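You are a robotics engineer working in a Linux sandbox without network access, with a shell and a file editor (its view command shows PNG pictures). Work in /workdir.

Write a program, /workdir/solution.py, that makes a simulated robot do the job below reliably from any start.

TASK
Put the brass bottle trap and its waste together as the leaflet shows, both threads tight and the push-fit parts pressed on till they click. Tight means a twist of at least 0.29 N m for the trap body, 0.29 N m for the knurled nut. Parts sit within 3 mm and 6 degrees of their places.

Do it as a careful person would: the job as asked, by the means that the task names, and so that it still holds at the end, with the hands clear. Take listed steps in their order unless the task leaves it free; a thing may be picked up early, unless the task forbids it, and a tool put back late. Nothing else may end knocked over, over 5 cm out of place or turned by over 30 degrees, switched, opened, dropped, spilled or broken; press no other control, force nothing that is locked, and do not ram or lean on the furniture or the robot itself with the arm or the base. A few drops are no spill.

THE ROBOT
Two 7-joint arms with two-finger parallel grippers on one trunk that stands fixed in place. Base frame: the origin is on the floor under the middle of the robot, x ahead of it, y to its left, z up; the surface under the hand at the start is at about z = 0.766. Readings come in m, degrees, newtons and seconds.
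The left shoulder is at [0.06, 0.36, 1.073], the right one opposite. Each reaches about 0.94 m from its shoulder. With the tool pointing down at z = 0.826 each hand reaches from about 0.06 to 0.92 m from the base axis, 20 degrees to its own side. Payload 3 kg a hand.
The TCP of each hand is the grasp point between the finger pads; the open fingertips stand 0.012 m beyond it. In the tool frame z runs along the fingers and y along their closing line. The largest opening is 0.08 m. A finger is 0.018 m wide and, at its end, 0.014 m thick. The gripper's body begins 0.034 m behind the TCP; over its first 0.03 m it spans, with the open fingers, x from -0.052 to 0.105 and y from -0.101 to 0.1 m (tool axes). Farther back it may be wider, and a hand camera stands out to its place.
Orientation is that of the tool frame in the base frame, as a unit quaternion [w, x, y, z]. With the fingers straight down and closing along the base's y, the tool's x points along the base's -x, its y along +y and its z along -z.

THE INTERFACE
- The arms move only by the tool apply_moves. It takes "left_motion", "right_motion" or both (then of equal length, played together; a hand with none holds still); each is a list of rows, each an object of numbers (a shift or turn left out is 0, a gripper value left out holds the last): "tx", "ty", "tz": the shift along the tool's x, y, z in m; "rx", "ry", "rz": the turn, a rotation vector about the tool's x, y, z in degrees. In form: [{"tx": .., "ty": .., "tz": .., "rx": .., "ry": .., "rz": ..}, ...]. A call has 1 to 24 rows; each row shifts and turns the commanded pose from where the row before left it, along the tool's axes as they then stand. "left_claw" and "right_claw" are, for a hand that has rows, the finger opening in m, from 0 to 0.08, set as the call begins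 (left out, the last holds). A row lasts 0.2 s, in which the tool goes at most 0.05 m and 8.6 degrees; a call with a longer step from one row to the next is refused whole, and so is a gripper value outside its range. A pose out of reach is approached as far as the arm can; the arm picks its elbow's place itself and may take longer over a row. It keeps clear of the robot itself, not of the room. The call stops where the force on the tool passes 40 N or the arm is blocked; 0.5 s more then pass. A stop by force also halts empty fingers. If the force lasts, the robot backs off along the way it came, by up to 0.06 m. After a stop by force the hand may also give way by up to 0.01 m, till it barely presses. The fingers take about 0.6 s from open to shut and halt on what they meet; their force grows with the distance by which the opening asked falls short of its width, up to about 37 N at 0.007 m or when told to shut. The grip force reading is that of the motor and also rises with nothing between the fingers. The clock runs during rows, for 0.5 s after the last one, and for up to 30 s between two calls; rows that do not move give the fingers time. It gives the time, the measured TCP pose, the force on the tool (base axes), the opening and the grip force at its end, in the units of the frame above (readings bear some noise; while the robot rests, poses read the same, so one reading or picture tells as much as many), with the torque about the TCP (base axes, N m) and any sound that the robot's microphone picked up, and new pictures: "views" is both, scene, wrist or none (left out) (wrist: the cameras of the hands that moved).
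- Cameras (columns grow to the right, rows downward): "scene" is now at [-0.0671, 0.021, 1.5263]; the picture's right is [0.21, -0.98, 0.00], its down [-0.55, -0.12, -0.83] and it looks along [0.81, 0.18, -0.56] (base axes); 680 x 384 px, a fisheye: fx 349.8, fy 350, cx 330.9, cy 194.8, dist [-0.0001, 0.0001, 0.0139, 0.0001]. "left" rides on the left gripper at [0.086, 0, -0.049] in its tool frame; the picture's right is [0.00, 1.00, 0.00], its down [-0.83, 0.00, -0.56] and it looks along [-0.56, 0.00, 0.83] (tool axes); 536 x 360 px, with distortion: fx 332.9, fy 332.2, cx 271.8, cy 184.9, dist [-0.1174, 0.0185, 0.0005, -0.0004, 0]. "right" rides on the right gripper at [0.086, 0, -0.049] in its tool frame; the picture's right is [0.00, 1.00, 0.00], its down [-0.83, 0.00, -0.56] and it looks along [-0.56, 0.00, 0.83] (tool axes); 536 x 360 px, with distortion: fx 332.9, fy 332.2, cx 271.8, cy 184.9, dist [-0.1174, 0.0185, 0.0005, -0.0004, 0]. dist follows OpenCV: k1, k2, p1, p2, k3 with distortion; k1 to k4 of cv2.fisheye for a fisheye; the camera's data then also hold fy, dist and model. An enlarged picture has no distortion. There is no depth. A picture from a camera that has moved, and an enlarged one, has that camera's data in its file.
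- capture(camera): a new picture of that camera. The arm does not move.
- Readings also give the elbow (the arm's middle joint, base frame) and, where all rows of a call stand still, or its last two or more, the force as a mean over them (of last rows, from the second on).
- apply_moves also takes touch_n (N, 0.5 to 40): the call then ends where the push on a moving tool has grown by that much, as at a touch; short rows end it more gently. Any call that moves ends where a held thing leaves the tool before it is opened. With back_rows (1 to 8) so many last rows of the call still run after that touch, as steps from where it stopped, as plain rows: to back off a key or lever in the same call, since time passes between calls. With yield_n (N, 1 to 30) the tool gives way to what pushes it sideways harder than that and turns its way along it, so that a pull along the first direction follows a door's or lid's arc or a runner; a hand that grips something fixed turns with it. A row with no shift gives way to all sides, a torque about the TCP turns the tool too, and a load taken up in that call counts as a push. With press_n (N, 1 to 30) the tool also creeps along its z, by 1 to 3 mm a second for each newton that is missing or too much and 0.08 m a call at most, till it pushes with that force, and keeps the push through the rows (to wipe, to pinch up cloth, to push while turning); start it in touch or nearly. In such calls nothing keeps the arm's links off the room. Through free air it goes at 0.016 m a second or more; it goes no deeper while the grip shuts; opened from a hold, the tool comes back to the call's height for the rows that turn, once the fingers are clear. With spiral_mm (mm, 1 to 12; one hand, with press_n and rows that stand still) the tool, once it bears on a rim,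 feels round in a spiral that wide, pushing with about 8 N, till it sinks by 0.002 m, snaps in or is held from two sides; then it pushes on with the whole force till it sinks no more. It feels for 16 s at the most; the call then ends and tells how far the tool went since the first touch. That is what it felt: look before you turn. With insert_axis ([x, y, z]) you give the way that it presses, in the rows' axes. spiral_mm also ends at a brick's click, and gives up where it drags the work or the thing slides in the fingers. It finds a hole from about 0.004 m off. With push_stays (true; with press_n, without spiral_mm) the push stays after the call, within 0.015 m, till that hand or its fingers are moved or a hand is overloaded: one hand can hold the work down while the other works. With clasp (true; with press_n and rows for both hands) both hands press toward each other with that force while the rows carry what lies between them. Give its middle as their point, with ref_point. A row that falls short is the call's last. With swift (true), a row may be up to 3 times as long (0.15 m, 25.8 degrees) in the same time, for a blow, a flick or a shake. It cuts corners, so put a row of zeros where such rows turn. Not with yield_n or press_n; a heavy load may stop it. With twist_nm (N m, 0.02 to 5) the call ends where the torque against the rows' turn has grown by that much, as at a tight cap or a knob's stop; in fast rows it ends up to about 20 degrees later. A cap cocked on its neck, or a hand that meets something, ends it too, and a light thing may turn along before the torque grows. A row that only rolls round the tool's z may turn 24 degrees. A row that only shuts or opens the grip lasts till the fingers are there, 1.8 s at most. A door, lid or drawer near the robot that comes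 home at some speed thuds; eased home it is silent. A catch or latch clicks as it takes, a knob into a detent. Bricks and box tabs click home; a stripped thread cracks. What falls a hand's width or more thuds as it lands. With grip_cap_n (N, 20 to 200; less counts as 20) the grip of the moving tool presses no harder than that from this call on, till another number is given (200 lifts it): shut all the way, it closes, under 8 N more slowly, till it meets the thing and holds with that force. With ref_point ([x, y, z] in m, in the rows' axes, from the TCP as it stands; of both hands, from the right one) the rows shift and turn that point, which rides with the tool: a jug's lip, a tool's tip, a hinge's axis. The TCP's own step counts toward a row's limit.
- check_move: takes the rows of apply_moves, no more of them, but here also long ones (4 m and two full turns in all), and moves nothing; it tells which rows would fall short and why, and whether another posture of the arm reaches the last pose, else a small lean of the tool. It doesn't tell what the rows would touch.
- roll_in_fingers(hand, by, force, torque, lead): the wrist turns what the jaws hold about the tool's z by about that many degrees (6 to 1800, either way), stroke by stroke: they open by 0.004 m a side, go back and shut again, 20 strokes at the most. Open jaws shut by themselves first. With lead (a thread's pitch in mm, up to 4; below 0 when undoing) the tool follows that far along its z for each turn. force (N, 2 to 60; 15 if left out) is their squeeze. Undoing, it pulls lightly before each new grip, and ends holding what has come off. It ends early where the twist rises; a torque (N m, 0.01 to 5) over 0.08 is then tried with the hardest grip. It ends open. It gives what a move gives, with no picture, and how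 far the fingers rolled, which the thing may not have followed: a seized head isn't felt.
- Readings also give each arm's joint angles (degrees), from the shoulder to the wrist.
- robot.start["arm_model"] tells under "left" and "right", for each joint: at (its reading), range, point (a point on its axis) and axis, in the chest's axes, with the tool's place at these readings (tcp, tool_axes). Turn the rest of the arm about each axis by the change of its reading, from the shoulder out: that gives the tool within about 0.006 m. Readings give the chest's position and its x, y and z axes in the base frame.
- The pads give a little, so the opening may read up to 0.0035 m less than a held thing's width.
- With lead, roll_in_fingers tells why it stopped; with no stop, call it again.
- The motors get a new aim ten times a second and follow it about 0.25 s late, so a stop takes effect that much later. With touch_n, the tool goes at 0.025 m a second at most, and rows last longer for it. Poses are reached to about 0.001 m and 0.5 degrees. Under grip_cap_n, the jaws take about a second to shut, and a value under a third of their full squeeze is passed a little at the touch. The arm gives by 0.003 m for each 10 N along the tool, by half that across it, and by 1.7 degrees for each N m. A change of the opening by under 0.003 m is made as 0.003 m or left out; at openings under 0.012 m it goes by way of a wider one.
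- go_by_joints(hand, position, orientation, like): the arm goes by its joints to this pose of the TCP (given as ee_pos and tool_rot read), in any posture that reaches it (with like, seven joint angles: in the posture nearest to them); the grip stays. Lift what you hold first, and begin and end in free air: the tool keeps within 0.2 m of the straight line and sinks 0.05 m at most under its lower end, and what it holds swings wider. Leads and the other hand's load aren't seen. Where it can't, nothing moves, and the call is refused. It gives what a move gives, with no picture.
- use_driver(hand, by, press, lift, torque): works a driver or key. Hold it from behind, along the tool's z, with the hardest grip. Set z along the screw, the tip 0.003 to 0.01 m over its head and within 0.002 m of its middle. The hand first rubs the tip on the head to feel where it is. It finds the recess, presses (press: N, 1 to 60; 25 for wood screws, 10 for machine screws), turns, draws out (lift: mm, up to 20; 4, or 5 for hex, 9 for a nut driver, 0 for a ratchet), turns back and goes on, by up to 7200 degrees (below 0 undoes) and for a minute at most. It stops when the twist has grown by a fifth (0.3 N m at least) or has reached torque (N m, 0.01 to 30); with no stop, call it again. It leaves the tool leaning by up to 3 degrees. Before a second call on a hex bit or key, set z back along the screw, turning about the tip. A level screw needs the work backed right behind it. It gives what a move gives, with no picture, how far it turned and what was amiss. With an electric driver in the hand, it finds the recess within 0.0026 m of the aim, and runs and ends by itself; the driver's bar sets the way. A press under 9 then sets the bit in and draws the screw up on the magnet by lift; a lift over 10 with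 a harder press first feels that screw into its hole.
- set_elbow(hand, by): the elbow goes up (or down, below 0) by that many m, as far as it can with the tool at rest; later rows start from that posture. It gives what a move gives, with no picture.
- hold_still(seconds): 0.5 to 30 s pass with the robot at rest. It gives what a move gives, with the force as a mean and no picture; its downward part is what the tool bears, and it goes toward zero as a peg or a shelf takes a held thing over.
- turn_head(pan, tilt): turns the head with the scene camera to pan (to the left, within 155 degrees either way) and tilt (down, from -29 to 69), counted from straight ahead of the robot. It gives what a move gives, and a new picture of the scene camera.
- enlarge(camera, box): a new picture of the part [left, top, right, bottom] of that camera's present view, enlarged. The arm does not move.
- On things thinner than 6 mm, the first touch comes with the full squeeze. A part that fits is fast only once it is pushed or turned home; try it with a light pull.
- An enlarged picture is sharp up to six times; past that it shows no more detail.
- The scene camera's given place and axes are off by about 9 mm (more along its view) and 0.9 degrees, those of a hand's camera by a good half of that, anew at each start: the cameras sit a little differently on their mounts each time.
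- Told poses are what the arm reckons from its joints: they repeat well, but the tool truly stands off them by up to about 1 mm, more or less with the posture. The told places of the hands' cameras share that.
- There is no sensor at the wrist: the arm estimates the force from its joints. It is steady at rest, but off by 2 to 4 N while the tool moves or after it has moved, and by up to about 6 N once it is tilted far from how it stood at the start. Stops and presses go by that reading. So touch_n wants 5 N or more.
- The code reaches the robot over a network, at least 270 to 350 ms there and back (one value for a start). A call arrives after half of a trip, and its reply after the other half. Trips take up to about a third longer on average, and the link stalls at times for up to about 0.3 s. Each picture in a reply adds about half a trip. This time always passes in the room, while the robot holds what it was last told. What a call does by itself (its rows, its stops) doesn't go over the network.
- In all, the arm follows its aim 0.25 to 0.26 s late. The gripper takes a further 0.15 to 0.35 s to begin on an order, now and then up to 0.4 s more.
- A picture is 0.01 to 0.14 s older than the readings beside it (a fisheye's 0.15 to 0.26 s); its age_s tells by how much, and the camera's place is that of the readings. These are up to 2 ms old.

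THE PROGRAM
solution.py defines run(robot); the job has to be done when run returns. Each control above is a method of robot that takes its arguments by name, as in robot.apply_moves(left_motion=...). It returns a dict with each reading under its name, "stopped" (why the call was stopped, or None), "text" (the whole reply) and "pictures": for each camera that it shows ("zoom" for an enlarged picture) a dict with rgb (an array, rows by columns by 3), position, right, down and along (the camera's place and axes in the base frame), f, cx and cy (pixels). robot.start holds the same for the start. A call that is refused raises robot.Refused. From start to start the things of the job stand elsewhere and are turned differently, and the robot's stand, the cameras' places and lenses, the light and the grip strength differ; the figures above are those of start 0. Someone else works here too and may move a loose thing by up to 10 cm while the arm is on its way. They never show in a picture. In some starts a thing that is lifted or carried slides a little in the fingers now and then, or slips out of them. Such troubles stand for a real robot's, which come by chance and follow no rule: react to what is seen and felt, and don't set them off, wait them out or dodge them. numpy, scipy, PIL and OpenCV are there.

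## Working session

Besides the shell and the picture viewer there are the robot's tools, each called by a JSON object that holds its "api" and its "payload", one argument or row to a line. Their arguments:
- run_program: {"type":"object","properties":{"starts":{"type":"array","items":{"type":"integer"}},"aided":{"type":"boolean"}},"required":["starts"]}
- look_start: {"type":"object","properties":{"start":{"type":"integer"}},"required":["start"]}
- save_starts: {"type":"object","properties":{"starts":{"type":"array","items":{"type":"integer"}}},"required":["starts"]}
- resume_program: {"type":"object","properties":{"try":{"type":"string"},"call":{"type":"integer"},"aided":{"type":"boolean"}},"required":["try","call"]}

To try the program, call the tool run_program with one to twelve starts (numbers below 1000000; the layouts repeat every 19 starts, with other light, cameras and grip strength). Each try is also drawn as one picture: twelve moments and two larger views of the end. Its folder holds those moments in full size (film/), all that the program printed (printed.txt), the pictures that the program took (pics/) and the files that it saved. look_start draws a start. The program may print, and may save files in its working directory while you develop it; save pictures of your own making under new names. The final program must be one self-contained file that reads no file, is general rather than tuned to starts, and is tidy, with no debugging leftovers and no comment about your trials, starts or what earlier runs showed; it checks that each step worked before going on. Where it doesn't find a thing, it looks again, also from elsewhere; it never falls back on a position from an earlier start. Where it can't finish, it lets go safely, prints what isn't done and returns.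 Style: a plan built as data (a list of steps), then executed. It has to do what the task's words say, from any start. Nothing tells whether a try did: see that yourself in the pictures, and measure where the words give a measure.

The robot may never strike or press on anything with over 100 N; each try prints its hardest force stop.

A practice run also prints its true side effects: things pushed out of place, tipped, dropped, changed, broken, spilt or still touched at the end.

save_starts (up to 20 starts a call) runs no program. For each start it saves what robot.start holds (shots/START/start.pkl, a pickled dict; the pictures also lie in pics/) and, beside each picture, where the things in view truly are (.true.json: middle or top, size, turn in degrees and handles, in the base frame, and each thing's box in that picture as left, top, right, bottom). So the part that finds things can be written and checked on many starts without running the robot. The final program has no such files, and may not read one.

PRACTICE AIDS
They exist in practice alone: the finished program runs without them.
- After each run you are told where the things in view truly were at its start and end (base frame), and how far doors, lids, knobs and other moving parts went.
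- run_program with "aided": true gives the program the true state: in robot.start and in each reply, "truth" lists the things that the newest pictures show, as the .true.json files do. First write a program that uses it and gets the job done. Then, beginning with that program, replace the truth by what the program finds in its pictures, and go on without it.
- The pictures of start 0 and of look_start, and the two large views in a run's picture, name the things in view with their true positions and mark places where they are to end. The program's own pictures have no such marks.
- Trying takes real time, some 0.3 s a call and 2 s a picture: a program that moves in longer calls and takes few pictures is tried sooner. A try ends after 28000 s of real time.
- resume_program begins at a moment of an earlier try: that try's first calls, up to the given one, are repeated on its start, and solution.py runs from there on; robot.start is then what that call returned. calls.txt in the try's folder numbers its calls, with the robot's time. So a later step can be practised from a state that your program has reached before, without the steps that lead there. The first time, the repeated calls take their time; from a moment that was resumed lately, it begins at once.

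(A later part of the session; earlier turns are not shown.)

```bash
cd /workdir; dev/sm.sh 031_start228; awk '$1>=38 && $1<=140' runs/031_start228/log.txt | cut -c1-260 | grep -v SURVEY
```

```text
[0 t0 c1] bottle: 
[4 t6 c8] bottle's place: 
[28 t65 c18] parts: 
[35 t71 c77] black seal: E.78 E.77 (thud) <<49 it slipped out of the fingers>> L.61(0.3) I.62!None L.58(0.6) I.64!None E.60!None E.76 E.72 <<85 the fingers shut to 0.0 mm>> E.76 E.77 <<95 the fingers met something on their way down>> E.76 E.72 <<106 the fingers shut to 0.0 mm>> E.79 E.76 <<116 the fingers met something on their way down>> E.75 E.73 <<127 the fingers shut to 0.0 mm>> E.77 E.73 <<138 the fingers shut to 0.0 mm>> 
[138 t330 c167] hands clear: <<140 put the black seal on the bottle; put the trap body on the bottle; scr>> 140   335 END cpu 167 real 906 rss 434
  38   109     apply l 1 {'_claw': 0.0189} [514.1 238.6 878.3] y-30.3 l0.0 F [0.5, -0.9, 0.5] M [-0.03, 0.09, -0.04] w19.2 q [ 18   7  -3 143   1  30 -16]  
  39   109 EXAMINE black seal 0.77 0.78 mid [529.02 260.22 785.8 ] lean 0.0 head 0.0 foot 783.3 
  40   111     apply l 2  [516.9 239.3 824.1] y-30.3 l0.0 F [1.8, -0.2, 0.7] M [0.02, 0.23, -0.04] w19.2 q [ 17  16  -2 142   2  22 -17]  
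  41   111 EXAMINE black seal 0.74 0.77 mid [528.91 260.19 785.8 ] lean 0.0 head 0.0 foot 783.3 
  42   113     apply l 1  [516.8 239.6 823.9] y-30.3 l0.0 F [1.9, -0.3, 0.2] M [0.08, 0.22, -0.04] w19.2 q [ 17  16  -2 142   2  22 -17]  
  43   115     apply l 6 {'touch_n': 7} [516.8 239.4 801.2] y-30.3 l0.0 F [1.4, 0.3, 1.0] M [-0.08, 0.07, -0.02] w19.2 q [ 17  19  -2 142   2  19 -17]  
  44   117     apply l 6 {'touch_n': 7} [516.8 239.6 798.7] y-30.3 l0.0 F [1.1, 0.3, 0.9] M [-0.06, 0.07, 0.01] w19.2 q [ 17  20  -2 142   2  19 -17] stopped in row 6 (left hand): the force on the tool changed by as much 
  45   118     apply l 4 {'touch_n': 7} [516.8 239.6 798.8] y-30.3 l0.0 F [1.4, 0.5, 0.9] M [-0.08, 0.09, -0.04] w19.2 q [ 17  20  -2 142   2  19 -17] stopped in row 3 (left hand): the force on the tool changed by as much 
  46   121     apply l 1 {'grip_cap_n': 20, '_claw': 0.0} [516.8 239.6 798.7] y-30.3 l0.0 F [1.3, 0.4, 0.7] M [-0.11, 0.08, -0.02] w4.8 q [ 17  20  -2 142   2  19 -17]  
  47   122     apply l 3  [517.1 239.5 828.3] y-30.3 l0.0 F [1.8, 0.0, 0.6] M [-0.09, 0.13, -0.06] w4.8 q [ 17  15  -2 142   1  23 -16]  
  48   125     apply l 3  [516.4 239.5 928.1] y-30.3 l0.1 F [1.4, 0.0, -0.5] M [-0.01, 0.13, -0.02] w4.8 q [ 17   0  -2 142   0  38 -15]  
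  49   126     go_by l 0  [547.8 174.  929.3] y-35.2 l0.7 F [1.4, -2.0, 0.2] M [0.04, 0.23, 0.0] w0.0 q [ 20   7   1 132  -1  41 -14] stopped (left hand): the held thing left the tool; the commanded pose  ['heard: thud', 'stopped (left hand): the held thing le
  49   126 line_up TROUBLE it slipped out of the fingers
  49   126 PRINT Trying to put the black seal on the bottle: it slipped out of the fingers
  50   128     apply l 1 {'_claw': 0.01} [548.4 178.3 929.9] y-34.8 l0.6 F [1.6, 0.2, 0.2] M [-0.16, 0.21, 0.03] w9.9 q [ 20   7   1 132  -1  41 -14]  
  51   130     apply l 3 {'touch_n': 12} [548.  177.3 980.3] y-34.8 l0.6 F [1.5, 0.4, 0.0] M [-0.02, 0.2, 0.02] w9.9 q [ 19   2   1 130  -1  48 -14]  
  52   134     go_by l 0  [584.1 125.4 938.2] y50.2 l0.3 F [1.2, -1.5, 0.4] M [0.09, 0.26, 0.03] w9.9 q [ 26  14  -2 121   1  45  74]  
  53   134 LOCATE bottle 0.61 kit [584.1 125.4 775.3] moved [0.29 0.23] fine [0.05 0.06] 
  53   134 INSPECT black seal 0.62 0.25 0.48 0.18 0.26 0.26 None  
  54   144     go_by l 0  [583.6 125.5 938.2] y-50.2 l0.1 F [2.0, -0.7, 1.1] M [0.03, 0.22, -0.07] w9.9 q [ 18  14   6 121  -2  45 -24]  
  55   144 LOCATE bottle 0.58 kit [583.92 124.82 775.3 ] moved [-0.18 -0.57] fine [ 0.09 -0.1 ] 
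  55   144 INSPECT black seal 0.64 0.24 0.25 0.43 0.25 0.24 None  
  56   152     go_by l 0  [ 487.   314.7 1062.4] y-24.2 l3.7 F [3.6, 0.7, 1.3] M [-0.06, 0.45, 0.01] w9.9 q [  9 -20  -2 141  -5  59 -14]  
  57   154     go_by l 0  [ 329.4  409.8 1079.4] y0.0 l0.2 F [2.8, 0.6, 0.8] M [-0.11, 0.33, 0.0] w9.9 q [ -1 -54  -9 162  -7  72  -4]  
  63   189     go_by l 0  [ 456.2  323.4 1034.9] y-52.6 l24.9 F [1.4, 0.2, -1.0] M [-0.09, 0.24, 0.08] w9.9 q [  5 -20  10 145 -23  63 -24]  
  64   191     go_by l 0  [489.6  99.2 896.4] y-109.9 l25.1 F [1.9, 0.3, 0.1] M [-0.14, 0.17, 0.01] w9.9 q [ 11  14  27 130 -39  53 -44]  
  65   192     apply l 1 {'_claw': 0.0184} [489.3  98.8 896.5] y-109.7 l25.2 F [1.8, 0.1, 0.2] M [-0.06, 0.2, 0.03] w17.9 q [ 11  14  27 130 -39  53 -44]  
  66   192 EXAMINE black seal 0.18 0.20 0.51 0.49 0.25 0.19 0.33 0.48 0.60 0.46 0.55 0.46 0.52 None 
  67   197     go_by l 0  [ 456.4  323.3 1035.4] y-52.4 l24.3 F [2.5, -0.7, -0.5] M [-0.02, 0.36, 0.04] w17.9 q [  5 -20  10 146 -23  63 -24]  
  68   199     go_by l 0  [ 329.7  410.1 1080.6] y0.2 l0.2 F [2.0, 0.1, -0.7] M [-0.05, 0.14, -0.01] w17.9 q [ -1 -54  -9 161  -7  72  -3]  
  74   233     go_by l 0  [ 462.   333.1 1015.2] y-47.1 l0.7 F [0.5, -0.9, 0.3] M [-0.02, 0.12, -0.05] w17.9 q [  9 -21  -5 150  -3  51 -41]  
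  75   235     go_by l 0  [534.  214.3 869.7] y-94.9 l0.2 F [1.9, -0.2, -0.3] M [-0.12, 0.23, -0.13] w17.9 q [ 18  11  -1 138   0  30 -78]  
  76   235 EXAMINE black seal 0.60 0.76 mid [558.46 214.39 783.04] lean 7.8 head -0.3 foot 780.6 
  77   237     apply l 2  [537.1 220.5 823. ] y-95.3 l8.0 F [2.5, 0.1, 1.9] M [-0.07, 0.31, -0.2] w17.9 q [ 11  19   4 136  14  28 -92]  
  78   237 EXAMINE black seal 0.68 0.72 mid [558.68 215.79 783.04] lean 7.8 head -0.3 foot 780.6 
  79   239     apply l 1  [538.1 222.2 822.8] y-95.2 l7.9 F [1.6, -0.8, 1.0] M [0.1, 0.22, -0.14] w17.9 q [ 11  19   4 136  14  28 -92]  
  80   241     apply l 6 {'touch_n': 7} [536.1 219.5 800. ] y-95.2 l7.9 F [1.1, 0.2, 1.9] M [-0.08, 0.15, -0.03] w17.9 q [ 11  22   5 136  14  25 -93]  
  81   243     apply l 6 {'touch_n': 7} [536.1 219.4 791.8] y-95.2 l7.9 F [1.5, 0.3, 1.3] M [-0.01, 0.11, -0.02] w17.9 q [ 11  24   5 135  14  24 -93]  
  82   244     apply l 1  [536.2 219.4 797.1] y-95.2 l7.9 F [1.5, 0.2, 0.2] M [-0.02, 0.26, -0.01] w17.9 q [ 11  23   5 136  14  24 -93]  
  83   246     apply l 1 {'grip_cap_n': 20, '_claw': 0.0} [536.2 219.4 797. ] y-95.2 l7.9 F [1.6, 0.1, 0.3] M [-0.04, 0.28, -0.03] w0.0 q [ 11  23   5 136  14  24 -93]  
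  84   248     apply l 1 {'_claw': 0.0189} [536.1 219.4 797. ] y-95.2 l7.9 F [1.6, 0.1, 0.2] M [-0.02, 0.29, -0.02] w18.9 q [ 11  23   5 136  14  24 -93]  
  85   249     apply l 1  [537.9 223.  822.1] y-95.2 l7.9 F [1.7, -0.7, 1.6] M [0.01, 0.24, -0.03] w18.9 q [ 11  19   4 136  13  28 -92]  
  85   249 PRINT Trying to put the black seal on the bottle: the fingers shut to 0.0 mm
  86   252     go_by l 0  [546.7 242.1 873.4] y-130.0 l7.8 F [1.0, -0.8, 0.0] M [0.06, 0.08, -0.1] w18.9 q [   3   12    9  136   10   35 -126]  
  87   252 EXAMINE black seal 0.76 0.68 mid [558.29 214.85 783.04] lean 7.8 head -0.3 foot 780.6 
  88   254     apply l 2  [543.1 234.5 820. ] y-130.1 l7.8 F [0.1, -1.2, 0.8] M [0.01, 0.08, 0.0] w18.9 q [   4   20    9  136    9   28 -126]  
  89   254 EXAMINE black seal 0.64 0.77 mid [559.02 215.67 783.04] lean 7.8 head -0.3 foot 780.6 
  90   256     apply l 1  [543.6 235.6 820.4] y-130.0 l7.9 F [0.5, -0.7, 0.8] M [0.05, 0.14, 0.06] w18.9 q [   4   20    9  136    9   28 -126]  
  91   259     apply l 6 {'touch_n': 7} [542.  232.  800.1] y-130.0 l7.9 F [0.5, -0.7, 1.0] M [-0.03, 0.19, -0.05] w18.9 q [   4   23   10  135    9   25 -126] stopped in row 6 (left hand): the force on the tool changed by as much 
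  92   260     apply l 1 {'touch_n': 7} [542.  231.9 800. ] y-130.0 l7.7 F [-0.4, -0.5, 5.0] M [0.05, 0.28, -0.04] w19.2 q [   4   23    9  135    9   25 -126]  
  93   261     apply l 6 {'touch_n': 7} [542.  231.8 800. ] y-129.9 l7.6 F [0.4, -0.4, 2.7] M [0.02, 0.24, -0.01] w18.9 q [   4   23    9  135    9   25 -125] stopped in row 4 (left hand): the force on the tool changed by as much 
  94   263     apply l 7 {'touch_n': 7} [541.9 231.9 800. ] y-129.9 l7.6 F [0.7, 0.1, 2.2] M [0.01, 0.26, -0.05] w19.2 q [   4   23    9  135    9   25 -125] stopped in row 4 (left hand): the force on the tool changed by as much 
  95   264     apply l 1  [543.1 235.7 819.7] y-129.9 l7.6 F [1.6, 1.2, 1.5] M [-0.19, 0.28, 0.03] w18.9 q [   3   20   10  136    9   28 -125]  
  95   264 PRINT Trying to put the black seal on the bottle: the fingers met something on their way down
  96   267     go_by l 0  [541.6 228.8 875.9] y-95.1 l7.9 F [1.9, -0.8, 0.7] M [0.02, 0.21, -0.04] w18.9 q [  5  12   9 136  10  35 -90]  
  97   267 EXAMINE black seal 0.76 0.65 mid [557.45 214.67 783.04] lean 7.8 head -0.3 foot 780.6 
  98   269     apply l 2  [536.9 221.  823. ] y-95.2 l7.9 F [1.1, -0.1, 2.2] M [-0.12, 0.15, 0.04] w18.9 q [  5  19  10 136  10  28 -90]  
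  99   269 EXAMINE black seal 0.63 0.72 mid [558.05 216.26 783.04] lean 7.8 head -0.3 foot 780.6 
 100   271     apply l 1  [537.3 222.8 822.7] y-95.2 l7.9 F [1.5, -0.1, 1.5] M [-0.11, 0.22, 0.07] w18.9 q [  5  19  10 136  10  28 -90]  
 101   273     apply l 6 {'touch_n': 7} [535.4 219.6 799.9] y-95.2 l7.9 F [0.1, -0.4, 0.7] M [0.0, 0.11, 0.04] w18.9 q [  6  22  10 136  10  25 -90]  
 102   275     apply l 6 {'touch_n': 7} [535.5 219.7 791.2] y-95.2 l7.9 F [0.4, -0.5, 0.6] M [0.03, 0.04, 0.01] w18.9 q [  6  24  10 136  10  24 -90]  
 103   276     apply l 1  [535.2 219.6 796.2] y-95.2 l7.9 F [1.0, -1.2, -0.1] M [0.08, 0.26, 0.05] w18.9 q [  5  23  10 136  10  24 -90]  
 104   278     apply l 1 {'grip_cap_n': 20, '_claw': 0.0} [535.5 219.5 796.6] y-95.2 l7.9 F [0.9, -1.4, 0.2] M [0.12, 0.23, 0.06] w0.0 q [  5  23  10 136  10  24 -90]  
 105   280     apply l 1 {'_claw': 0.0189} [535.5 219.5 796.6] y-95.2 l7.9 F [0.9, -1.3, 0.2] M [0.1, 0.24, 0.04] w18.9 q [  5  23  10 136  10  24 -90]  
 106   281     apply l 1  [537.2 223.4 821.8] y-95.2 l7.9 F [1.0, 0.6, 1.3] M [-0.11, 0.14, -0.1] w18.9 q [  5  19  10 136  10  28 -90]  
 106   281 PRINT Trying to put the black seal on the bottle: the fingers shut to 0.0 mm
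 107   285     go_by l 0  [546.4 242.4 873.9] y-130.2 l7.9 F [1.9, 0.6, 1.6] M [-0.06, 0.32, -0.01] w18.9 q [  -3   13   15  136    7   35 -124]  
 108   285 EXAMINE black seal 0.76 0.79 mid [558.08 215.04 783.04] lean 7.8 head -0.3 foot 780.6 
 109   287     apply l 2  [542.5 234.8 820.6] y-130.0 l7.9 F [1.2, -0.6, 1.7] M [0.05, 0.09, -0.03] w18.9 q [   1   20   12  136    7   28 -124]  
 110   287 EXAMINE black seal 0.62 0.76 mid [559.04 215.95 783.04] lean 7.8 head -0.3 foot 780.6 
 111   288     apply l 1  [543.5 235.9 820.4] y-130.0 l7.9 F [0.7, -0.9, 1.2] M [0.1, 0.06, 0.0] w18.9 q [   1   20   12  135    7   28 -124]  
 112   291     apply l 6 {'touch_n': 7} [541.8 232.6 800.1] y-130.0 l7.9 F [1.6, -0.9, 1.5] M [0.11, 0.32, 0.02] w18.9 q [   1   23   12  135    6   25 -124] stopped in row 6 (left hand): the force on the tool changed by as much 
 113   292     apply l 1 {'touch_n': 7} [541.9 232.6 799.9] y-130.0 l7.7 F [0.5, -1.0, 6.2] M [0.17, 0.39, 0.05] w19.2 q [   1   23   12  135    6   25 -124]  
 114   294     apply l 6 {'touch_n': 7} [541.9 232.7 800. ] y-130.0 l7.7 F [0.2, -0.1, 2.8] M [0.05, 0.18, 0.04] w19.2 q [   1   23   12  135    6   25 -124] stopped in row 4 (left hand): the force on the tool changed by as much 
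 115   295     apply l 7 {'touch_n': 7} [541.9 232.6 800. ] y-130.0 l7.8 F [0.4, -0.7, 2.3] M [0.07, 0.16, 0.05] w18.9 q [   1   23   12  135    6   25 -124] stopped in row 4 (left hand): the force on the tool changed by as much 
 116   296     apply l 1  [543.7 235.9 820.2] y-130.0 l7.9 F [0.8, 0.2, 0.9] M [0.01, 0.04, 0.09] w18.9 q [   0   20   12  135    7   28 -124]  
 116   296 PRINT Trying to put the black seal on the bottle: the fingers met something on their way down
 117   300     go_by l 0  [541.9 228.5 875.6] y-95.2 l7.7 F [1.0, -0.6, 0.7] M [-0.02, 0.13, -0.01] w18.9 q [  1  12  13 136   8  35 -88]  
 118   300 EXAMINE black seal 0.75 0.65 mid [557.55 214.9  783.04] lean 7.8 head -0.3 foot 780.6 
 119   302     apply l 2  [536.8 220.7 822.1] y-95.3 l7.7 F [1.2, -0.6, 2.3] M [0.12, 0.19, -0.05] w18.9 q [  2  19  13 136   7  28 -87]  
 120   302 EXAMINE black seal 0.64 0.73 mid [558.08 216.6  783.04] lean 7.8 head -0.3 foot 780.6 
 121   304     apply l 1  [537.7 223.4 822.2] y-95.3 l7.7 F [0.7, -0.6, 2.0] M [0.06, 0.11, 0.0] w18.9 q [  1  19  13 136   7  28 -87]  
 122   306     apply l 6 {'touch_n': 7} [535.4 220.3 799.7] y-95.3 l7.7 F [0.6, -0.3, 2.0] M [-0.01, 0.0, 0.1] w18.9 q [  2  23  13 136   6  25 -87]  
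 123   308     apply l 6 {'touch_n': 7} [535.4 220.2 791.7] y-95.3 l7.7 F [1.1, -0.7, 1.4] M [0.09, 0.11, -0.01] w18.9 q [  2  24  12 136   6  24 -87]  
 124   309     apply l 1  [535.1 220.3 796.5] y-95.3 l7.8 F [1.1, -0.6, 0.9] M [0.05, 0.18, -0.05] w18.9 q [  2  23  12 136   6  24 -87]  
 125   311     apply l 1 {'grip_cap_n': 20, '_claw': 0.0} [535.3 220.2 796.8] y-95.3 l7.7 F [1.2, -0.7, 1.0] M [0.04, 0.19, -0.04] w0.0 q [  2  23  13 136   6  24 -87]  
 126   312     apply l 1 {'_claw': 0.0189} [535.3 220.2 796.8] y-95.3 l7.7 F [1.1, -0.7, 1.0] M [0.06, 0.2, -0.05] w18.9 q [  2  23  13 136   6  24 -87]  
 127   313     apply l 1  [537.4 223.3 821.9] y-95.2 l7.7 F [0.9, 0.0, -0.1] M [-0.16, 0.22, 0.0] w18.9 q [  1  19  13 136   6  28 -87]  
 127   313 PRINT Trying to put the black seal on the bottle: the fingers shut to 0.0 mm
 128   317     go_by l 0  [544.3 215.9 877.4] y-60.0 l7.8 F [0.3, -0.6, 0.6] M [0.0, 0.09, -0.09] w18.9 q [  6  12   9 135  10  36 -53]  
 129   317 EXAMINE black seal 0.74 0.77 mid [557.27 214.85 783.04] lean 7.8 head -0.3 foot 780.6 
 130   319     apply l 2  [539.5 207.6 824. ] y-60.1 l7.8 F [1.0, -0.6, 1.7] M [0.01, 0.13, 0.09] w18.9 q [  7  20   9 135  10  28 -53]  
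 131   319 EXAMINE black seal 0.61 0.73 mid [556.61 215.61 783.04] lean 7.8 head -0.3 foot 780.6 
 132   321     apply l 1  [538.8 208.9 824.1] y-60.1 l7.8 F [1.4, -1.0, 0.2] M [0.12, 0.17, 0.06] w18.9 q [  7  19   9 135  10  28 -53]  
 133   323     apply l 6 {'touch_n': 7} [537.5 205.8 801. ] y-60.1 l7.8 F [1.5, -0.5, 1.5] M [-0.05, 0.24, 0.03] w18.9 q [  8  23   9 135  10  25 -53]  
 134   325     apply l 6 {'touch_n': 7} [537.  205.5 793.4] y-60.1 l7.8 F [1.3, -0.2, 1.9] M [0.04, 0.11, 0.01] w18.9 q [  8  24   9 135  10  24 -53]  
 135   326     apply l 1  [537.1 205.8 798.1] y-60.1 l7.8 F [0.2, -0.9, 1.7] M [0.12, 0.06, -0.11] w18.9 q [  7  23   9 135  10  24 -53]  
 136   328     apply l 1 {'grip_cap_n': 20, '_claw': 0.0} [537.1 205.8 798. ] y-60.1 l7.8 F [0.3, -1.0, 1.9] M [0.13, 0.06, -0.12] w0.0 q [  7  23   9 135  10  24 -53]  
 137   329     apply l 1 {'_claw': 0.0189} [537.1 205.8 798. ] y-60.1 l7.8 F [0.3, -0.9, 1.8] M [0.13, 0.07, -0.1] w18.9 q [  7  23   9 135  10  24 -53]  
 138   330     apply l 1  [539.  209.  823.7] y-60.1 l7.8 F [0.4, -1.2, 0.4] M [0.01, 0.12, 0.01] w18.9 q [  7  19   9 135  10  28 -53]  
 138   330 PRINT Trying to put the black seal on the bottle: the fingers shut to 0.0 mm
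 138   330 ===== 15 take the hands clear cpu 167 real 900
 139   332     go_by l 0  [ 472.4  333.  1001.2] y-31.0 l1.1 F [0.9, -1.1, 2.1] M [0.01, 0.03, -0.05] w18.9 q [  2 -17   2 148   2  50 -29]  
 140   335     go_by l 0  [ 329.4  410.3 1079.7] y-0.1 l0.3 F [2.0, -0.3, -0.1] M [-0.01, 0.24, -0.01] w18.9 q [  0 -54  -9 161  -7  72  -4]  
 140   335 PRINT Not done: put the black seal on the bottle; put the trap body on the bottle; screw the trap body tight; put the inlet tube on the trap body; put the blue washer on the inlet tube; put the knurled nut on the inlet tube; screw the knurled nut ti
 140   335 END cpu 167 real 906 rss 434
```

```bash
cd /workdir; cat src/d_room.py; ls runs/031_start228 | head -80
```

```text
# ---------------------------------------------------------------- the room and the arms

COUNTER_HEIGHT = 0.766
# In the kit's frame: the origin is on the board under the bottle, x points at the leaflet.
COUNTER = Block((-355, 350), (-385, 900), (-800, -9))
BOARD = Block((-100, 210), (-370, 210), (-9, 0))
LEAFLET = Block((0, 100), (-370, 50), (0, 306)), shift(X * 0.0945) @ turn(Y * 12.8)
JUG = Turned([(0, 0), (62, 0), (62, 138), (0, 138)]), shift([0.272, 0.24, 0])
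KEEP_OUT = [
    Block((-90, 350), (228, 900), (-9, 38)),       # small toiletries beside the board
    Block((-150, 350), (295, 900), (-9, 60)),
    Block((100, 350), (300, 900), (-9, 275)),      # tall bottles
    Block((250, 350), (-385, 900), (-9, 120)),     # glasses behind the board
    Block((190, 350), (-24, 900), (535, 1500)),    # wall cupboard
    Block((350, 900), (-900, 900), (-800, 1500)),  # walls
    Block((-900, 900), (-900, -685), (-800, 1500))]
TRUNK = Block((-300, 110), (-170, 170), (0, 1650))

# In the tool's frame.
FINGERTIP = 0.012
HAND_BODY = np.vstack([block.skin(0.013) for block in (
    Block((-22, 22), (-102, 102), (-100, -34)), Block((-32, 32), (-65, 65), (-105, -50)),
    Block((-52, -32), (-18, 18), (-100, -48)), Block((66, 106), (-20, 20), (-69, -30)))])


def fingers(opening):
    """The two fingers at an opening, as solids in the tool's frame."""
    return [(block, turn(Z * side) @ shift(Y * opening / 2)) for side in (0, 180) for block in (
        Block((-9, 9), (0, 15.5), (3, 12)), Block((-9, 9), (0, 20), (-8, 3)),
        Block((-10.5, 10.5), (0, 27), (-34, -8)))]


def hand_balls(opening, load=None):
    """The hand and what it holds, as bunches of points in the tool's frame with a margin for each."""
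    groups = [(HAND_BODY, 4 * MM)]
    groups += [(apply(pose, block.skin(0.01)), MM / 2) for block, pose in fingers(opening)]
    if load:
        groups += [(apply(pose, shape.skin(0.012)), 2 * MM) for shape, pose in load[0].solids(load[1])]
    balls = np.vstack([np.c_[points, np.full(len(points), margin)] for points, margin in groups])
    bunches = [np.resize(balls, (len(balls) // 32 * 32 + 32, 4))]
    while len(bunches) < 32:
        bunches = [half for bunch in bunches
                   for half in np.split(bunch[bunch[:, np.ptp(bunch, axis=0).argmax()].argsort()], 2)]
    return np.array(bunches)[..., :3], np.array(bunches)[..., 3]


class Room:
    """Where the kit and its parts are, and what the arms have to keep clear of."""

    def __init__(self, kit):
        self.kit = kit
        self.loose = {}
        self.fitted = {BOTTLE: np.eye(4)}

    def pose_of(self, part):
        return self.kit @ self.fitted[part] if part in self.fitted else self.loose[part]

    def on_axis(self, height, heading=0.0):
        """The pose of an upright part on the trap's axis, with its foot at a height in mm."""
        return self.kit @ shift(Z * height * MM) @ turn(Z * heading)

    def height_of(self, pose):
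        return (pose[2, 3] - self.kit[2, 3]) / MM

    def heading_of(self, pose):
        return heading_of(self.kit[:3, :3].T @ pose[:3, 0])

    def stack(self, but=None):
        return [solid for part in self.fitted if part is not but
                for solid in part.solids(self.pose_of(part))]

    def ground(self, points):
        """The points on the stand, the board or the counter that lie under these points."""
        local = apply(inverse(self.kit), points)
        local[..., 2] = COUNTER.high[2]
        for block in (BOARD, STAND):
            over = ((local > block.low) & (local < block.high))[..., :2].all(axis=-1)
            local[..., 2] = np.where(over, block.high[2], local[..., 2])
        return apply(self.kit, local)

    def rise_of(self, part, pose):
        """How far a part is off the ground."""
        return part.lowest(pose) - self.ground(part.middle(pose))[2]

    def spots(self):
        """A grid of the places where a loose part can be."""
        local = np.mgrid[-0.34:0.22:0.004, -0.38:0.33:0.004, 0:1].reshape(3, -1).T
        block, pose = LEAFLET
        return self.ground(apply(self.kit, local[block.distance(apply(inverse(pose), local)) > 0.008]))

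    def solids(self, snug):
        """All solids, each with whether the hand may come close to it."""
        yield from ((block, self.kit, True) for block in (COUNTER, BOARD))
        yield from ((block, self.kit, False) for block in KEEP_OUT)
        yield from ((shape, self.kit @ pose, False) for shape, pose in (LEAFLET, JUG))
        yield TRUNK, np.eye(4), False
        for part in (*self.fitted, *self.loose):
            yield from ((*solid, part in snug) for solid in part.solids(self.pose_of(part)))

    def clearance(self, points, margins, snug=(), enough=0.04):
        """The least free gap round each set of balls; close work counts only where it touches."""
        least = np.full(points.shape[:-2], enough)
        margins, centres = np.broadcast_to(margins, points.shape[:-1]), points.mean(axis=-2)
        reach = (np.linalg.norm(points - centres[..., None, :], axis=-1) + margins).max(axis=-1)
        for shape, pose, close in self.solids(snug):
            near = shape.distance(apply(inverse(pose), centres)) < reach + np.maximum(least, 0) * (not close)
            gaps = (shape.distance(apply(inverse(pose), points[near])) - margins[near]).min(axis=-1)
            least[near] = np.minimum(least[near], np.where(close & (gaps >= 0), enough, gaps))
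        return least

    def hand_clearance(self, poses, balls, snug=()):
        """The least free gap round a hand in each of the poses."""
        poses = poses[..., None, :, :]
        points = balls[0] @ np.swapaxes(poses[..., :3, :3], -1, -2) + poses[..., None, :3, 3]
        return self.clearance(points, balls[1], snug, 0.025).min(axis=-1)

    def gaps(self, arm, postures, balls):
        """The least free gap round an arm and its hand in each posture."""
        tools = arm.forward(postures.reshape(-1, 7))[0].reshape(*postures.shape[:-1], 4, 4)
        return np.minimum(self.hand_clearance(tools, balls), self.clearance(arm.balls(postures), arm.RADII))


class Arm:
    """The kinematics of one arm, for many postures (rows of joint angles) at once."""

    RADII = np.array([75, 75, 75, 70, 60, 50, 70, 65, 65, 65, 58]) * MM
    EASY = np.array([15, 10, 0, 105, 0, 65, -20])

    def __init__(self, model, chest):
        self.zero = np.array(model["at"])
        self.low, self.high = np.array(model["range"]).T
        self.points = apply(chest, np.array(model["point"]))
        self.axes = unit(np.array(model["axis"])) @ chest[:3, :3].T
        self.tool = shift(model["tcp"])
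        self.tool[:3, :3] = Rotation.from_matrix(np.array(model["tool_axes"]).T).as_matrix()
        self.tool = chest @ self.tool
        spread = np.array([60, 45, 75, 45, 120, 55, 130]) * np.random.default_rng(0).uniform(-1, 1, (24, 7))
        spread[:3, :6], spread[:3, 6] = 0, (-110, 0, 80)
        self.seeds = self.EASY + spread

    def forward(self, joints):
        """The tool's pose, and a point on and the direction of each joint's axis."""
        turned, moved = np.eye(3) * np.ones((len(joints), 1, 1)), np.zeros((len(joints), 3))
        points, axes = [], []
        for point, axis, angle in zip(self.points, self.axes, (joints - self.zero).T):
            points.append(turned @ point + moved)
            axes.append(turned @ axis)
            turned = turned @ Rotation.from_rotvec(angle[:, None] * axis, degrees=True).as_matrix()
            moved = points[-1] - turned @ point
        chain = np.eye(4) * np.ones((len(joints), 1, 1))
        chain[:, :3, :3], chain[:, :3, 3] = turned, moved
        return chain @ self.tool, np.stack(points, axis=1), np.stack(axes, axis=1)

    def solve(self, goals, joints, rounds):
        """The postures nearest to the given ones that reach the goals, and whether they do."""
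        joints, off = joints.copy(), np.ones(len(joints), bool)
        for _ in range(rounds):
            tools, points, axes = self.forward(joints[off])
            turns = Rotation.from_matrix(goals[off, :3, :3] @ np.swapaxes(tools[:, :3, :3], 1, 2))
            misses = np.c_[goals[off, :3, 3] - tools[:, :3, 3], turns.as_rotvec() / 4]
            slopes = np.concatenate([np.cross(axes, tools[:, None, :3, 3] - points), axes / 4], axis=2)
            weights = np.linalg.solve(np.swapaxes(slopes, 1, 2) @ slopes + 3e-4 * np.eye(6), misses[..., None])
            steps = np.degrees(slopes @ weights)[..., 0]
            steps /= np.maximum(1, abs(steps).max(axis=1, keepdims=True) / 17)
            joints[off] = np.clip(joints[off] + steps, self.low, self.high)
            off[off] = np.linalg.norm(misses, axis=1) > MM
            if not off.any():
                break
        return joints, ~off

    def follow(self, paths, joints, rounds=14):
        """The postures along each path of poses, and whether the whole path is reached."""
        postures, reached = [], True
        for goals in np.swapaxes(paths, 0, 1):
            joints, there = self.solve(goals, joints, 14 if postures else rounds)
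            postures.append(joints)
            reached = reached & there
        return np.stack(postures, axis=1), reached

    def play(self, postures):
        """How far the joints stay from their stops."""
        return np.minimum(postures - self.low, self.high - postures).min(axis=-1)

    def balls(self, postures):
        """The middles of the balls of RADII that cover the links from the elbow on."""
        tools, points, axes = self.forward(postures.reshape(-1, 7))
        elbow, wrist, side, back = points[:, 3], points[:, 4], axes[:, 5], -tools[:, :3, 2]
        up = axes[:, 4] * np.sign(((elbow - wrist) * axes[:, 4]).sum(axis=1, keepdims=True))
        balls = [points[:, 2], elbow + 0.04 * axes[:, 3], elbow - 0.04 * axes[:, 3], wrist + 0.25 * up,
                 wrist + 0.17 * up + 0.05 * side, wrist + 0.09 * up + 0.08 * side, wrist + 0.075 * side,
                 wrist - 0.01 * side, *(tools[:, :3, 3] + back * way for way in (0.232, 0.167, 0.125))]
        return np.stack(balls, axis=1).reshape(*postures.shape[:-1], -1, 3)


@dataclass
class Option:
    """A way of doing something: the tool's poses, its cost and, once solved, the first posture."""
    cost: float
    path: list
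    joints: np.ndarray = None


def best_option(room, arm, joints, options, balls, snug=(), limit=np.inf):
    """The cheapest option under the limit that the arm, now at joints, can follow with room to spare, or None."""
    options = [option for option in options if option.cost < limit]
    if not options:
        return None
    paths = np.array([option.path for option in options])
    gaps = room.hand_clearance(paths, balls, snug).min(axis=1)
    costs = np.array([option.cost for option in options]) + 2.5 * np.clip(1 - gaps / 0.02, 0, 1) ** 2
    order = [i for i in np.argsort(costs) if gaps[i] >= 0]
    best, seeds = None, np.vstack([joints, arm.seeds])
    while order and costs[order[0]] < limit:
        batch, order = np.repeat(order[:8], len(seeds)), order[8:]
        postures, reached = arm.follow(paths[batch], np.resize(seeds, (len(batch), 7)), rounds=35)
        play = arm.play(postures).min(axis=1)
        gap = room.clearance(arm.balls(postures), arm.RADII).min(axis=1)
        totals = (costs[batch] + 3 * np.clip(1 - play / 30, 0, 1) + 1.5 * np.clip(1 - gap / 0.04, 0, 1)
                  + (((postures - arm.EASY) / (arm.high - arm.low)) ** 2).sum(axis=2).mean(axis=1)
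                  + (((postures[:, 0] - joints)[:, [2, 4]] / 150) ** 2).sum(axis=1))
        smooth = abs(np.diff(postures[..., :6], axis=1)).max(axis=(1, 2), initial=0) < 50
        totals[~(reached & smooth & (play > 8) & (gap > 0))] = np.inf
        i = totals.argmin()
        if totals[i] < limit:
            limit = totals[i]
            best = Option(limit, options[batch[i]].path, postures[i, 0])
    return best


SIDESTEPS = (0, 0), (-0.08, 0), (-0.1, 0.06), (-0.1, -0.06)
RISES = 0, 0.03, 0.06, 0.1, 0.15, 0.2, 0.26, 0.32


def clear_routes(room, arm, joints, start, goal, goal_joints, balls):
    """Routes between two poses, the lowest first: straight up, across by joints, straight down.

    A route is given as the two ends of its crossing and the posture at the second one.
    """
    low, legs = min(start[2, 3], goal[2, 3]), []
    for end, posture in (start, joints), (goal, goal_joints):
        ways = [room.kit[:3, :3] @ [x, y, max(0, low + rise - end[2, 3])]
                for x, y in SIDESTEPS for rise in RISES]
        paths = np.array([[shift(way * share) @ end for share in np.linspace(0, 1, 5)] for way in ways])
        postures, reached = arm.follow(paths, np.tile(posture, (len(ways), 1)))
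        gaps = room.gaps(arm, postures, balls)
        clear = (gaps > min(0.002, gaps[0, 0] - MM)).all(axis=1)
        supple = arm.play(postures[:, -1]) > min(8, arm.play(posture) - 1)
        legs.append((paths[:, -1], postures[:, -1], gaps[0, 0], reached & clear & supple))
    (ups, firsts, first_gap, rising), (overs, lasts, last_gap, sinking) = legs
    wanted = np.minimum(0.022, np.linspace(first_gap, last_gap, 22) - 2 * MM)
    for level_ones in True, False:
        pairs = np.argwhere(np.outer(rising, sinking) & (np.eye(len(ups)) == level_ones))
        if len(pairs):
            gaps = np.vstack([room.gaps(arm, np.linspace(firsts[i], lasts[j], 22, axis=1), balls)
                              for i, j in (batch.T for batch in np.array_split(pairs, len(pairs) // 20 + 1))])
            order = np.argsort(np.maximum(wanted - gaps, 0).max(axis=1), kind="stable")
            pairs = pairs[order][(gaps[order] > np.minimum(wanted, 0.004)).all(axis=1)]
        if len(pairs):
            break
    return [(ups[i], overs[j], lasts[j]) for i, j in pairs]


calls.txt
film
film.png
k0032_survey.pkl
k0033_survey.pkl
k0034_survey.pkl
k0035_survey.pkl
k0039_examine.pkl
k0041_examine.pkl
k0053_inspect.pkl
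k0055_inspect.pkl
k0059_survey.pkl
k0060_survey.pkl
k0061_survey.pkl
k0062_survey.pkl
k0066_examine.pkl
k0070_survey.pkl
k0071_survey.pkl
k0072_survey.pkl
k0073_survey.pkl
k0076_examine.pkl
k0078_examine.pkl
k0087_examine.pkl
k0089_examine.pkl
k0097_examine.pkl
k0099_examine.pkl
k0108_examine.pkl
k0110_examine.pkl
k0118_examine.pkl
k0120_examine.pkl
k0129_examine.pkl
k0131_examine.pkl
log.txt
pics
printed.txt
solution.py
start.pkl
step01.pkl
step02.pkl
step03.pkl
step15.pkl
v0032_survey.jpg
v0033_survey.jpg
v0034_survey.jpg
v0035_survey.jpg
v0039_examine.jpg
v0041_examine.jpg
v0053_inspect.jpg
v0055_inspect.jpg
v0059_survey.jpg
v0060_survey.jpg
v0061_survey.jpg
v0062_survey.jpg
v0066_examine.jpg
v0070_survey.jpg
v0071_survey.jpg
v0072_survey.jpg
v0073_survey.jpg
v0076_examine.jpg
v0078_examine.jpg
v0087_examine.jpg
v0089_examine.jpg
v0097_examine.jpg
v0099_examine.jpg
v0108_examine.jpg
v0110_examine.jpg
v0118_examine.jpg
v0120_examine.jpg
v0129_examine.jpg
v0131_examine.jpg
```

```bash
cd /workdir; cat dev/mont.py; R=runs/031_start228; python3 dev/mont.py 700 $R/v0076* $R/v0078* $R/v0087* $R/v0089* $R/v0129* $R/v0131*; cat src/c_vision.py
```

```text
import sys,cv2,numpy as np
W=int(sys.argv[1]);ims=[cv2.imread(f) for f in sys.argv[2:]];cols=max(1,2040//W);out=[]
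H=max(int(i.shape[0]*W/max(i.shape[1],i.shape[0])) for i in ims)
for i in ims:
    k=W/max(i.shape[:2]);i=cv2.resize(i,None,fx=k,fy=k,interpolation=cv2.INTER_AREA)[:H,:W];c=np.zeros((H,W,3),np.uint8);c[:i.shape[0],:i.shape[1]]=i;out.append(c)
cols=min(cols,len(out))
while len(out)%cols: out.append(0*out[0])
cv2.imwrite('/workdir/pics/s.png',np.vstack([np.hstack(out[i:i+cols]) for i in range(0,len(out),cols)]))
# ---------------------------------------------------------------- seeing

BINS = 12
# A colour is a range of blue over red (1 for grey) and a range of brightness (1 for the median).
COLOURS = {"brass": ((0, 0.5), (0, 9)), "blue": ((1.5, 99), (0, 9)),
           "white": ((0.8, 1.25), (1.1, 9)), "dark": ((0.7, 1.5), (0, 0.7))}
# On the trap the parts mirror and shade each other.
COLOURS_ON_TRAP = {"brass": ((0, 0.8), (0, 9)), "blue": ((1.5, 99), (0, 9)),
                   "white": ((0.8, 1.25), (0.7, 9)), "dark": ((0.65, 1.5), (0, 0.65))}


class View:
    """An enlarged picture, with the pose of its camera and that camera's blue over red for grey."""

    def __init__(self, picture, correction, grey):
        self.rgb = picture["rgb"]
        self.grey = grey
        self.told = camera_pose(picture)
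        self.camera = self.told @ correction
        self.f = picture["f"]
        self.centre = np.array([picture["cx"], picture["cy"]])
        self.size = np.array(self.rgb.shape[1::-1])
        self.maps = {}

    @property
    def eye(self):
        return self.camera[:3, 3]

    def project(self, points):
        local = apply(inverse(self.camera), points)
        return self.centre + self.f * local[..., :2] / np.maximum(local[..., 2:], MM)

    def shows(self, points):
        pixels = self.project(points)
        return ((pixels > 2) & (pixels < self.size - 3)).all(axis=-1)

    def coloured(self, colour, table=COLOURS):
        """The mask of the pixels of a colour."""
        image = cv2.GaussianBlur(self.rgb.astype(np.float32) + 3, (0, 0), 1)
        tint, light = image[..., 2] / image[..., 0] / self.grey, image[..., 0] / np.median(image[..., 0])
        (cold, warm), (dim, bright) = table[colour]
        return ((tint > cold) & (tint < warm) & (light > dim) & (light < bright)).astype(np.uint8)

    def share(self, mask, points):
        """The share of the points (along the last axis but one) that fall on the mask."""
        pixels = np.clip(np.round(self.project(points)), 0, self.size - 1).astype(int)
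        return (mask[pixels[..., 1], pixels[..., 0]] * self.shows(points)).sum(axis=-1) / max(1, points.shape[-2])

    def blank(self, mask, solids):
        """Clear the mask where the solids stand."""
        for shape, pose in solids:
            pixels = self.project(apply(pose, shape.skin(shape.reach / 8)))
            cv2.fillConvexPoly(mask, cv2.convexHull(np.clip(pixels, -2e4, 2e4).astype(np.int32)), 0)

    def edge_maps(self, blur):
        """For each edge direction, how clearly each pixel shows such an edge; stacked."""
        if blur not in self.maps:
            image = cv2.GaussianBlur(np.log(self.rgb.astype(np.float32) + 25), (0, 0), blur)
            gx, gy = cv2.Sobel(image, -1, 1, 0) / 8, cv2.Sobel(image, -1, 0, 1) / 8
            xx, xy, yy = (gx * gx).sum(2), (gx * gy).sum(2), (gy * gy).sum(2)
            energy = xx + yy + 1e-9
            weight = 255 * np.sqrt(energy) / (np.sqrt(energy) + 0.024 / blur ** 0.8)
            angles = np.arange(BINS) * np.pi / BINS
            self.maps[blur] = np.vstack([
                cv2.convertScaleAbs(weight * cv2.pow((c * c * xx + 2 * c * s * xy + s * s * yy) / energy, 6))
                for c, s in np.c_[np.cos(angles), np.sin(angles)].astype(np.float32)])
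        return self.maps[blur]

    def agreement(self, pixels, normals, blur):
        """How well each of several outlines (rows of pixels) lies on edges, from 0 to 1."""
        layer = np.round(np.arctan2(normals[:, 1], normals[:, 0]) * BINS / np.pi) % BINS
        height = len(self.rgb)
        rows = np.clip(pixels[..., 1], 0, height - 1) + (layer * height).astype(np.float32)
        return np.concatenate([
            cv2.remap(self.edge_maps(blur), np.ascontiguousarray(pixels[i:i + 30000, :, 0]),
                      rows[i:i + 30000], cv2.INTER_LINEAR).mean(axis=1) / 255
            for i in range(0, len(rows), 30000)])


def camera_pose(picture):
    pose = shift(picture["position"])
    axes = np.array([picture["right"], picture["down"], picture["along"]]).T
    pose[:3, :3] = Rotation.from_matrix(axes).as_matrix()
    return pose


def unhidden(view, points, solids):
    """Which of the points none of the solids hides from the camera."""
    seen = np.ones(len(points), bool)
    for shape, pose in solids:
        local = apply(inverse(pose), points)
        ways = unit(apply(inverse(pose), view.eye) - local)
        nearest = ((shape.centre - local) * ways).sum(axis=1)
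        chord = shape.reach ** 2 + nearest ** 2 - ((shape.centre - local) ** 2).sum(axis=1)
        for offset in (0, 1.2 * MM, 0.6 * MM, 1.8 * MM):
            rays = seen & (chord > 0)
            first = np.maximum(nearest[rays] - np.sqrt(chord[rays]), 0.5 * MM) + offset
            steps = (first + np.arange(0, 2 * shape.reach, 2.4 * MM)[:, None]).astype(np.float32)
            probes = local[rays].T.astype(np.float32)[:, None] + steps * ways[rays].T.astype(np.float32)[:, None]
            seen[rays] = ~shape.holds(np.moveaxis(probes, 0, -1)).any(axis=0)
    return seen


def outline(view, part, pose, blockers, gap):
    """The part's visible edge points, about gap pixels apart, and their normals in the picture."""
    step = gap * np.linalg.norm(part.middle(pose) - view.eye) / view.f
    points, tangents = [], []
    for shape, place in part.solids(pose):
        local, ways = shape.edges(apply(inverse(place), view.eye), step)
        points.append(apply(place, local))
        tangents.append(ways @ place[:3, :3].T)
    points, tangents = np.vstack(points), np.vstack(tangents)
    seen = view.shows(points)
    seen[seen] = unhidden(view, points[seen], part.solids(pose) + list(blockers))
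    points, tangents = points[seen], tangents[seen]
    ways = view.project(points + 1e-4 * tangents) - view.project(points)
    return points, unit(ways[:, ::-1] * [-1, 1] + 1e-9)


def slide(way, span):
    """A freedom of a fit: a shift along a direction, by up to span either way."""
    return np.r_[way, 0, 0, 0], span


def swing(axis, span, lever=np.zeros(3)):
    """A freedom of a fit: a turn about an axis, from which a lever leads to the part's middle."""
    return np.r_[np.cross(np.radians(axis), lever), axis], span


def level(span):
    return [slide(X, span), slide(Y, span)]


def leaning(pose, span):
    return [swing(pose[:3, 0], span), swing(pose[:3, 1], span)]


def search(view, part, pose, freedoms, blur, blockers=(), rounds=0):
    """The best pose on a grid over the freedoms, then refined in so many rounds; with its score."""
    points, normals = outline(view, part, pose, blockers, 3 + 1.5 * blur)
    if len(points) < 25:
        return 0.0, pose
    twists = np.array([twist for twist, _ in freedoms])
    middle = part.middle(pose)
    speeds = twists[:, None, :3] + np.cross(np.radians(twists[:, None, 3:]), points - middle)
    pixels = view.project(points)
    slopes = (view.project(points + 1e-5 * speeds) - pixels) / 1e-5
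    steps = 0.9 * blur / np.sqrt(((slopes * normals).sum(axis=2) ** 2).mean(axis=1) + 1e-6)
    counts = [int(span / step + 0.5) for (_, span), step in zip(freedoms, steps)]
    grid = np.stack(np.meshgrid(*[np.arange(-n, n + 1) for n in counts]), -1).reshape(-1, len(counts))
    around = np.array(list(itertools.product((0, -1, 1), repeat=len(counts))))
    limits = np.array([span for _, span in freedoms]) + 2 * steps
    flat = slopes.reshape(len(counts), -1).astype(np.float32)
    best = np.zeros(len(counts))
    for _ in range(rounds + 1):
        trials = np.clip(best + grid * steps, -limits, limits)
        moved = (trials.astype(np.float32) @ flat).reshape(len(trials), -1, 2) + pixels.astype(np.float32)
        scores = view.agreement(moved, normals, blur) - 0.015 * ((trials / limits) ** 2).sum(axis=1)
        if not grid[scores.argmax()].any() or grid is not around:
            steps = steps / 2
        best, grid = trials[scores.argmax()], around
    twist = best @ twists
    return float(scores.max()), shift(twist[:3]) @ turn(twist[3:], middle) @ pose


def scale_of(view, part, point):
    """Half the size of the part at a point, in pixels."""
    return view.f * part.shape.reach / np.linalg.norm(point - view.eye)


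def blurs_for(view, part, point):
    scale = scale_of(view, part, point)
    return (4, 2) if scale > 80 else (2,) if scale > 40 else (1.2,)


def fit(view, part, pose, freedoms, blockers=()):
    """Fit the part's outline to the picture, from coarse to fine. Gives the score and the pose."""
    for blur in blurs_for(view, part, part.middle(pose)):
        _, pose = search(view, part, pose, freedoms, blur, blockers, rounds=6)
        freedoms = [(twist, span / 6) for twist, span in freedoms]
    return search(view, part, pose, freedoms, 1.2, blockers, rounds=10)


def better(likely, possible):
    """Of two fits the likely one, unless the other is clearly better."""
    return possible if possible[0] > likely[0] + 0.06 else likely


def evidence(view, part, score, pose, blockers=()):
    """How much speaks for a fit: one that accounts for more edges counts for more."""
    return (score - 0.25) * len(outline(view, part, pose, blockers, 6)[0])


def coverage(view, part, poses, mask, blockers):
    """For each pose, the share of the part's surface in sight that falls on the mask."""
    skin = part.shape.skin(0.003)
    skin = skin[::len(skin) // (50 if len(poses) > 1 else 500) + 1]
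    points = np.vstack([apply(pose, skin) for pose in poses])
    seen = view.shows(points) & unhidden(view, points, blockers + (part.solids(poses[0]) if len(poses) == 1 else []))
    on = view.share(mask, points[:, None]) * seen
    return on.reshape(len(poses), -1).sum(axis=1) / (seen.reshape(len(poses), -1).sum(axis=1) + len(skin) / 20)


def scan(view, part, spots, mask, leans):
    """Fits of the part, at rest with one of the leans, at those spots where the mask suits it."""
    gaps = cv2.distanceTransform(1 - mask, cv2.DIST_L2, 3)
    middles = spots + Z * part.shape.height / 3
    spots = spots[view.share(gaps < scale_of(view, part, spots.mean(axis=0)), middles[:, None]) > 0]
    if not len(spots):
        return []
    rough, skin = [], np.vstack([apply(pose, shape.skin(part.shape.reach / 6))
                                 for shape, pose in part.solids(np.eye(4)) if shape is not STAND])
    for lean in leans:
        for heading in range(0, 360, 20) if lean % 180 or part.extras else [0]:
            rest = part.resting(lean, heading)
            sample = shift(spots.mean(axis=0)) @ rest
            seen = apply(rest, skin[unhidden(view, apply(sample, skin), part.solids(sample))])
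            seen = seen[::len(seen) // 30 + 1]
            fills = view.share(gaps < 1.5, spots[:, None] + seen[::5])
            fills[fills > 0.3] = view.share(gaps < 1.5, spots[fills > 0.3, None] + seen)
            for i in peaks(spots, fills):
                blur = blurs_for(view, part, spots[i])[0]
                score, pose = search(view, part, shift(spots[i]) @ rest, level(0.008), blur)
                if score * fills[i] > 0.25:
                    rough.append((evidence(view, part, score * fills[i], pose), pose, fills[i]))
    hits = []
    for _, pose, fill in unlike(part, rough, 8, 0.02, 35):
        score, pose = fit(view, part, pose, lying_freely(part, pose, 0.004))
        hits.append((score * fill ** 0.5, pose))
    return sorted(hits, key=lambda hit: -evidence(view, part, *hit))


def unlike(part, hits, count, distance, angle):
    """The best few of the hits (each a score, then a pose) of which no two are alike."""
    best = []
    for hit in sorted(hits, key=lambda hit: -hit[0]):
        if len(best) < count and not any(agree(part, hit[1], other[1], distance, angle) for other in best):
            best.append(hit)
    return best


def agree(part, one, other, distance, angle=11):
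    """Whether two poses of a part are alike."""
    ways = (0, 2) if part.extras else (2,)
    return (np.linalg.norm(part.middle(one) - part.middle(other)) < distance
            and all(one[:3, way] @ other[:3, way] > np.cos(np.radians(angle)) for way in ways))


def lying_freely(part, pose, span):
    """The freedoms of a part that rests on a level surface."""
    return level(span) + ([swing(Z, 12)] if 10 < lean_of(pose) < 170 or part.extras else [])


def peaks(spots, fills):
    """The indices of the best filled spots, well apart from each other."""
    fills = fills.copy()
    while fills.max() > 0.6:
        best = fills.argmax()
        fills[np.linalg.norm(spots - spots[best], axis=1) < 0.03] = 0
        yield best


def calibrate(sightings, guess):
    """A camera's error on its mount and the place of a point, from sightings of that point.

    A sighting is the told pose of the camera and where the point was seen in its frame.
    """
    def correction(unknowns):
        return shift(unknowns[:3] * MM) @ turn(unknowns[3:6])

    def misses(unknowns):
        point = guess + unknowns[6:] * MM
        rows = [unknowns[:3] / 30, unknowns[3:6] / 3]
        for told, seen in sightings:
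            miss = (apply(inverse(told @ correction(unknowns)), point) - seen) / MM
            rows.append(miss - 0.7 * unit(seen) * (miss @ unit(seen)))
        return np.concatenate(rows)

    result = least_squares(misses, np.zeros(9))
    return correction(result.x), guess + result.x[6:] * MM, abs(result.fun[6:]).max() * MM
```

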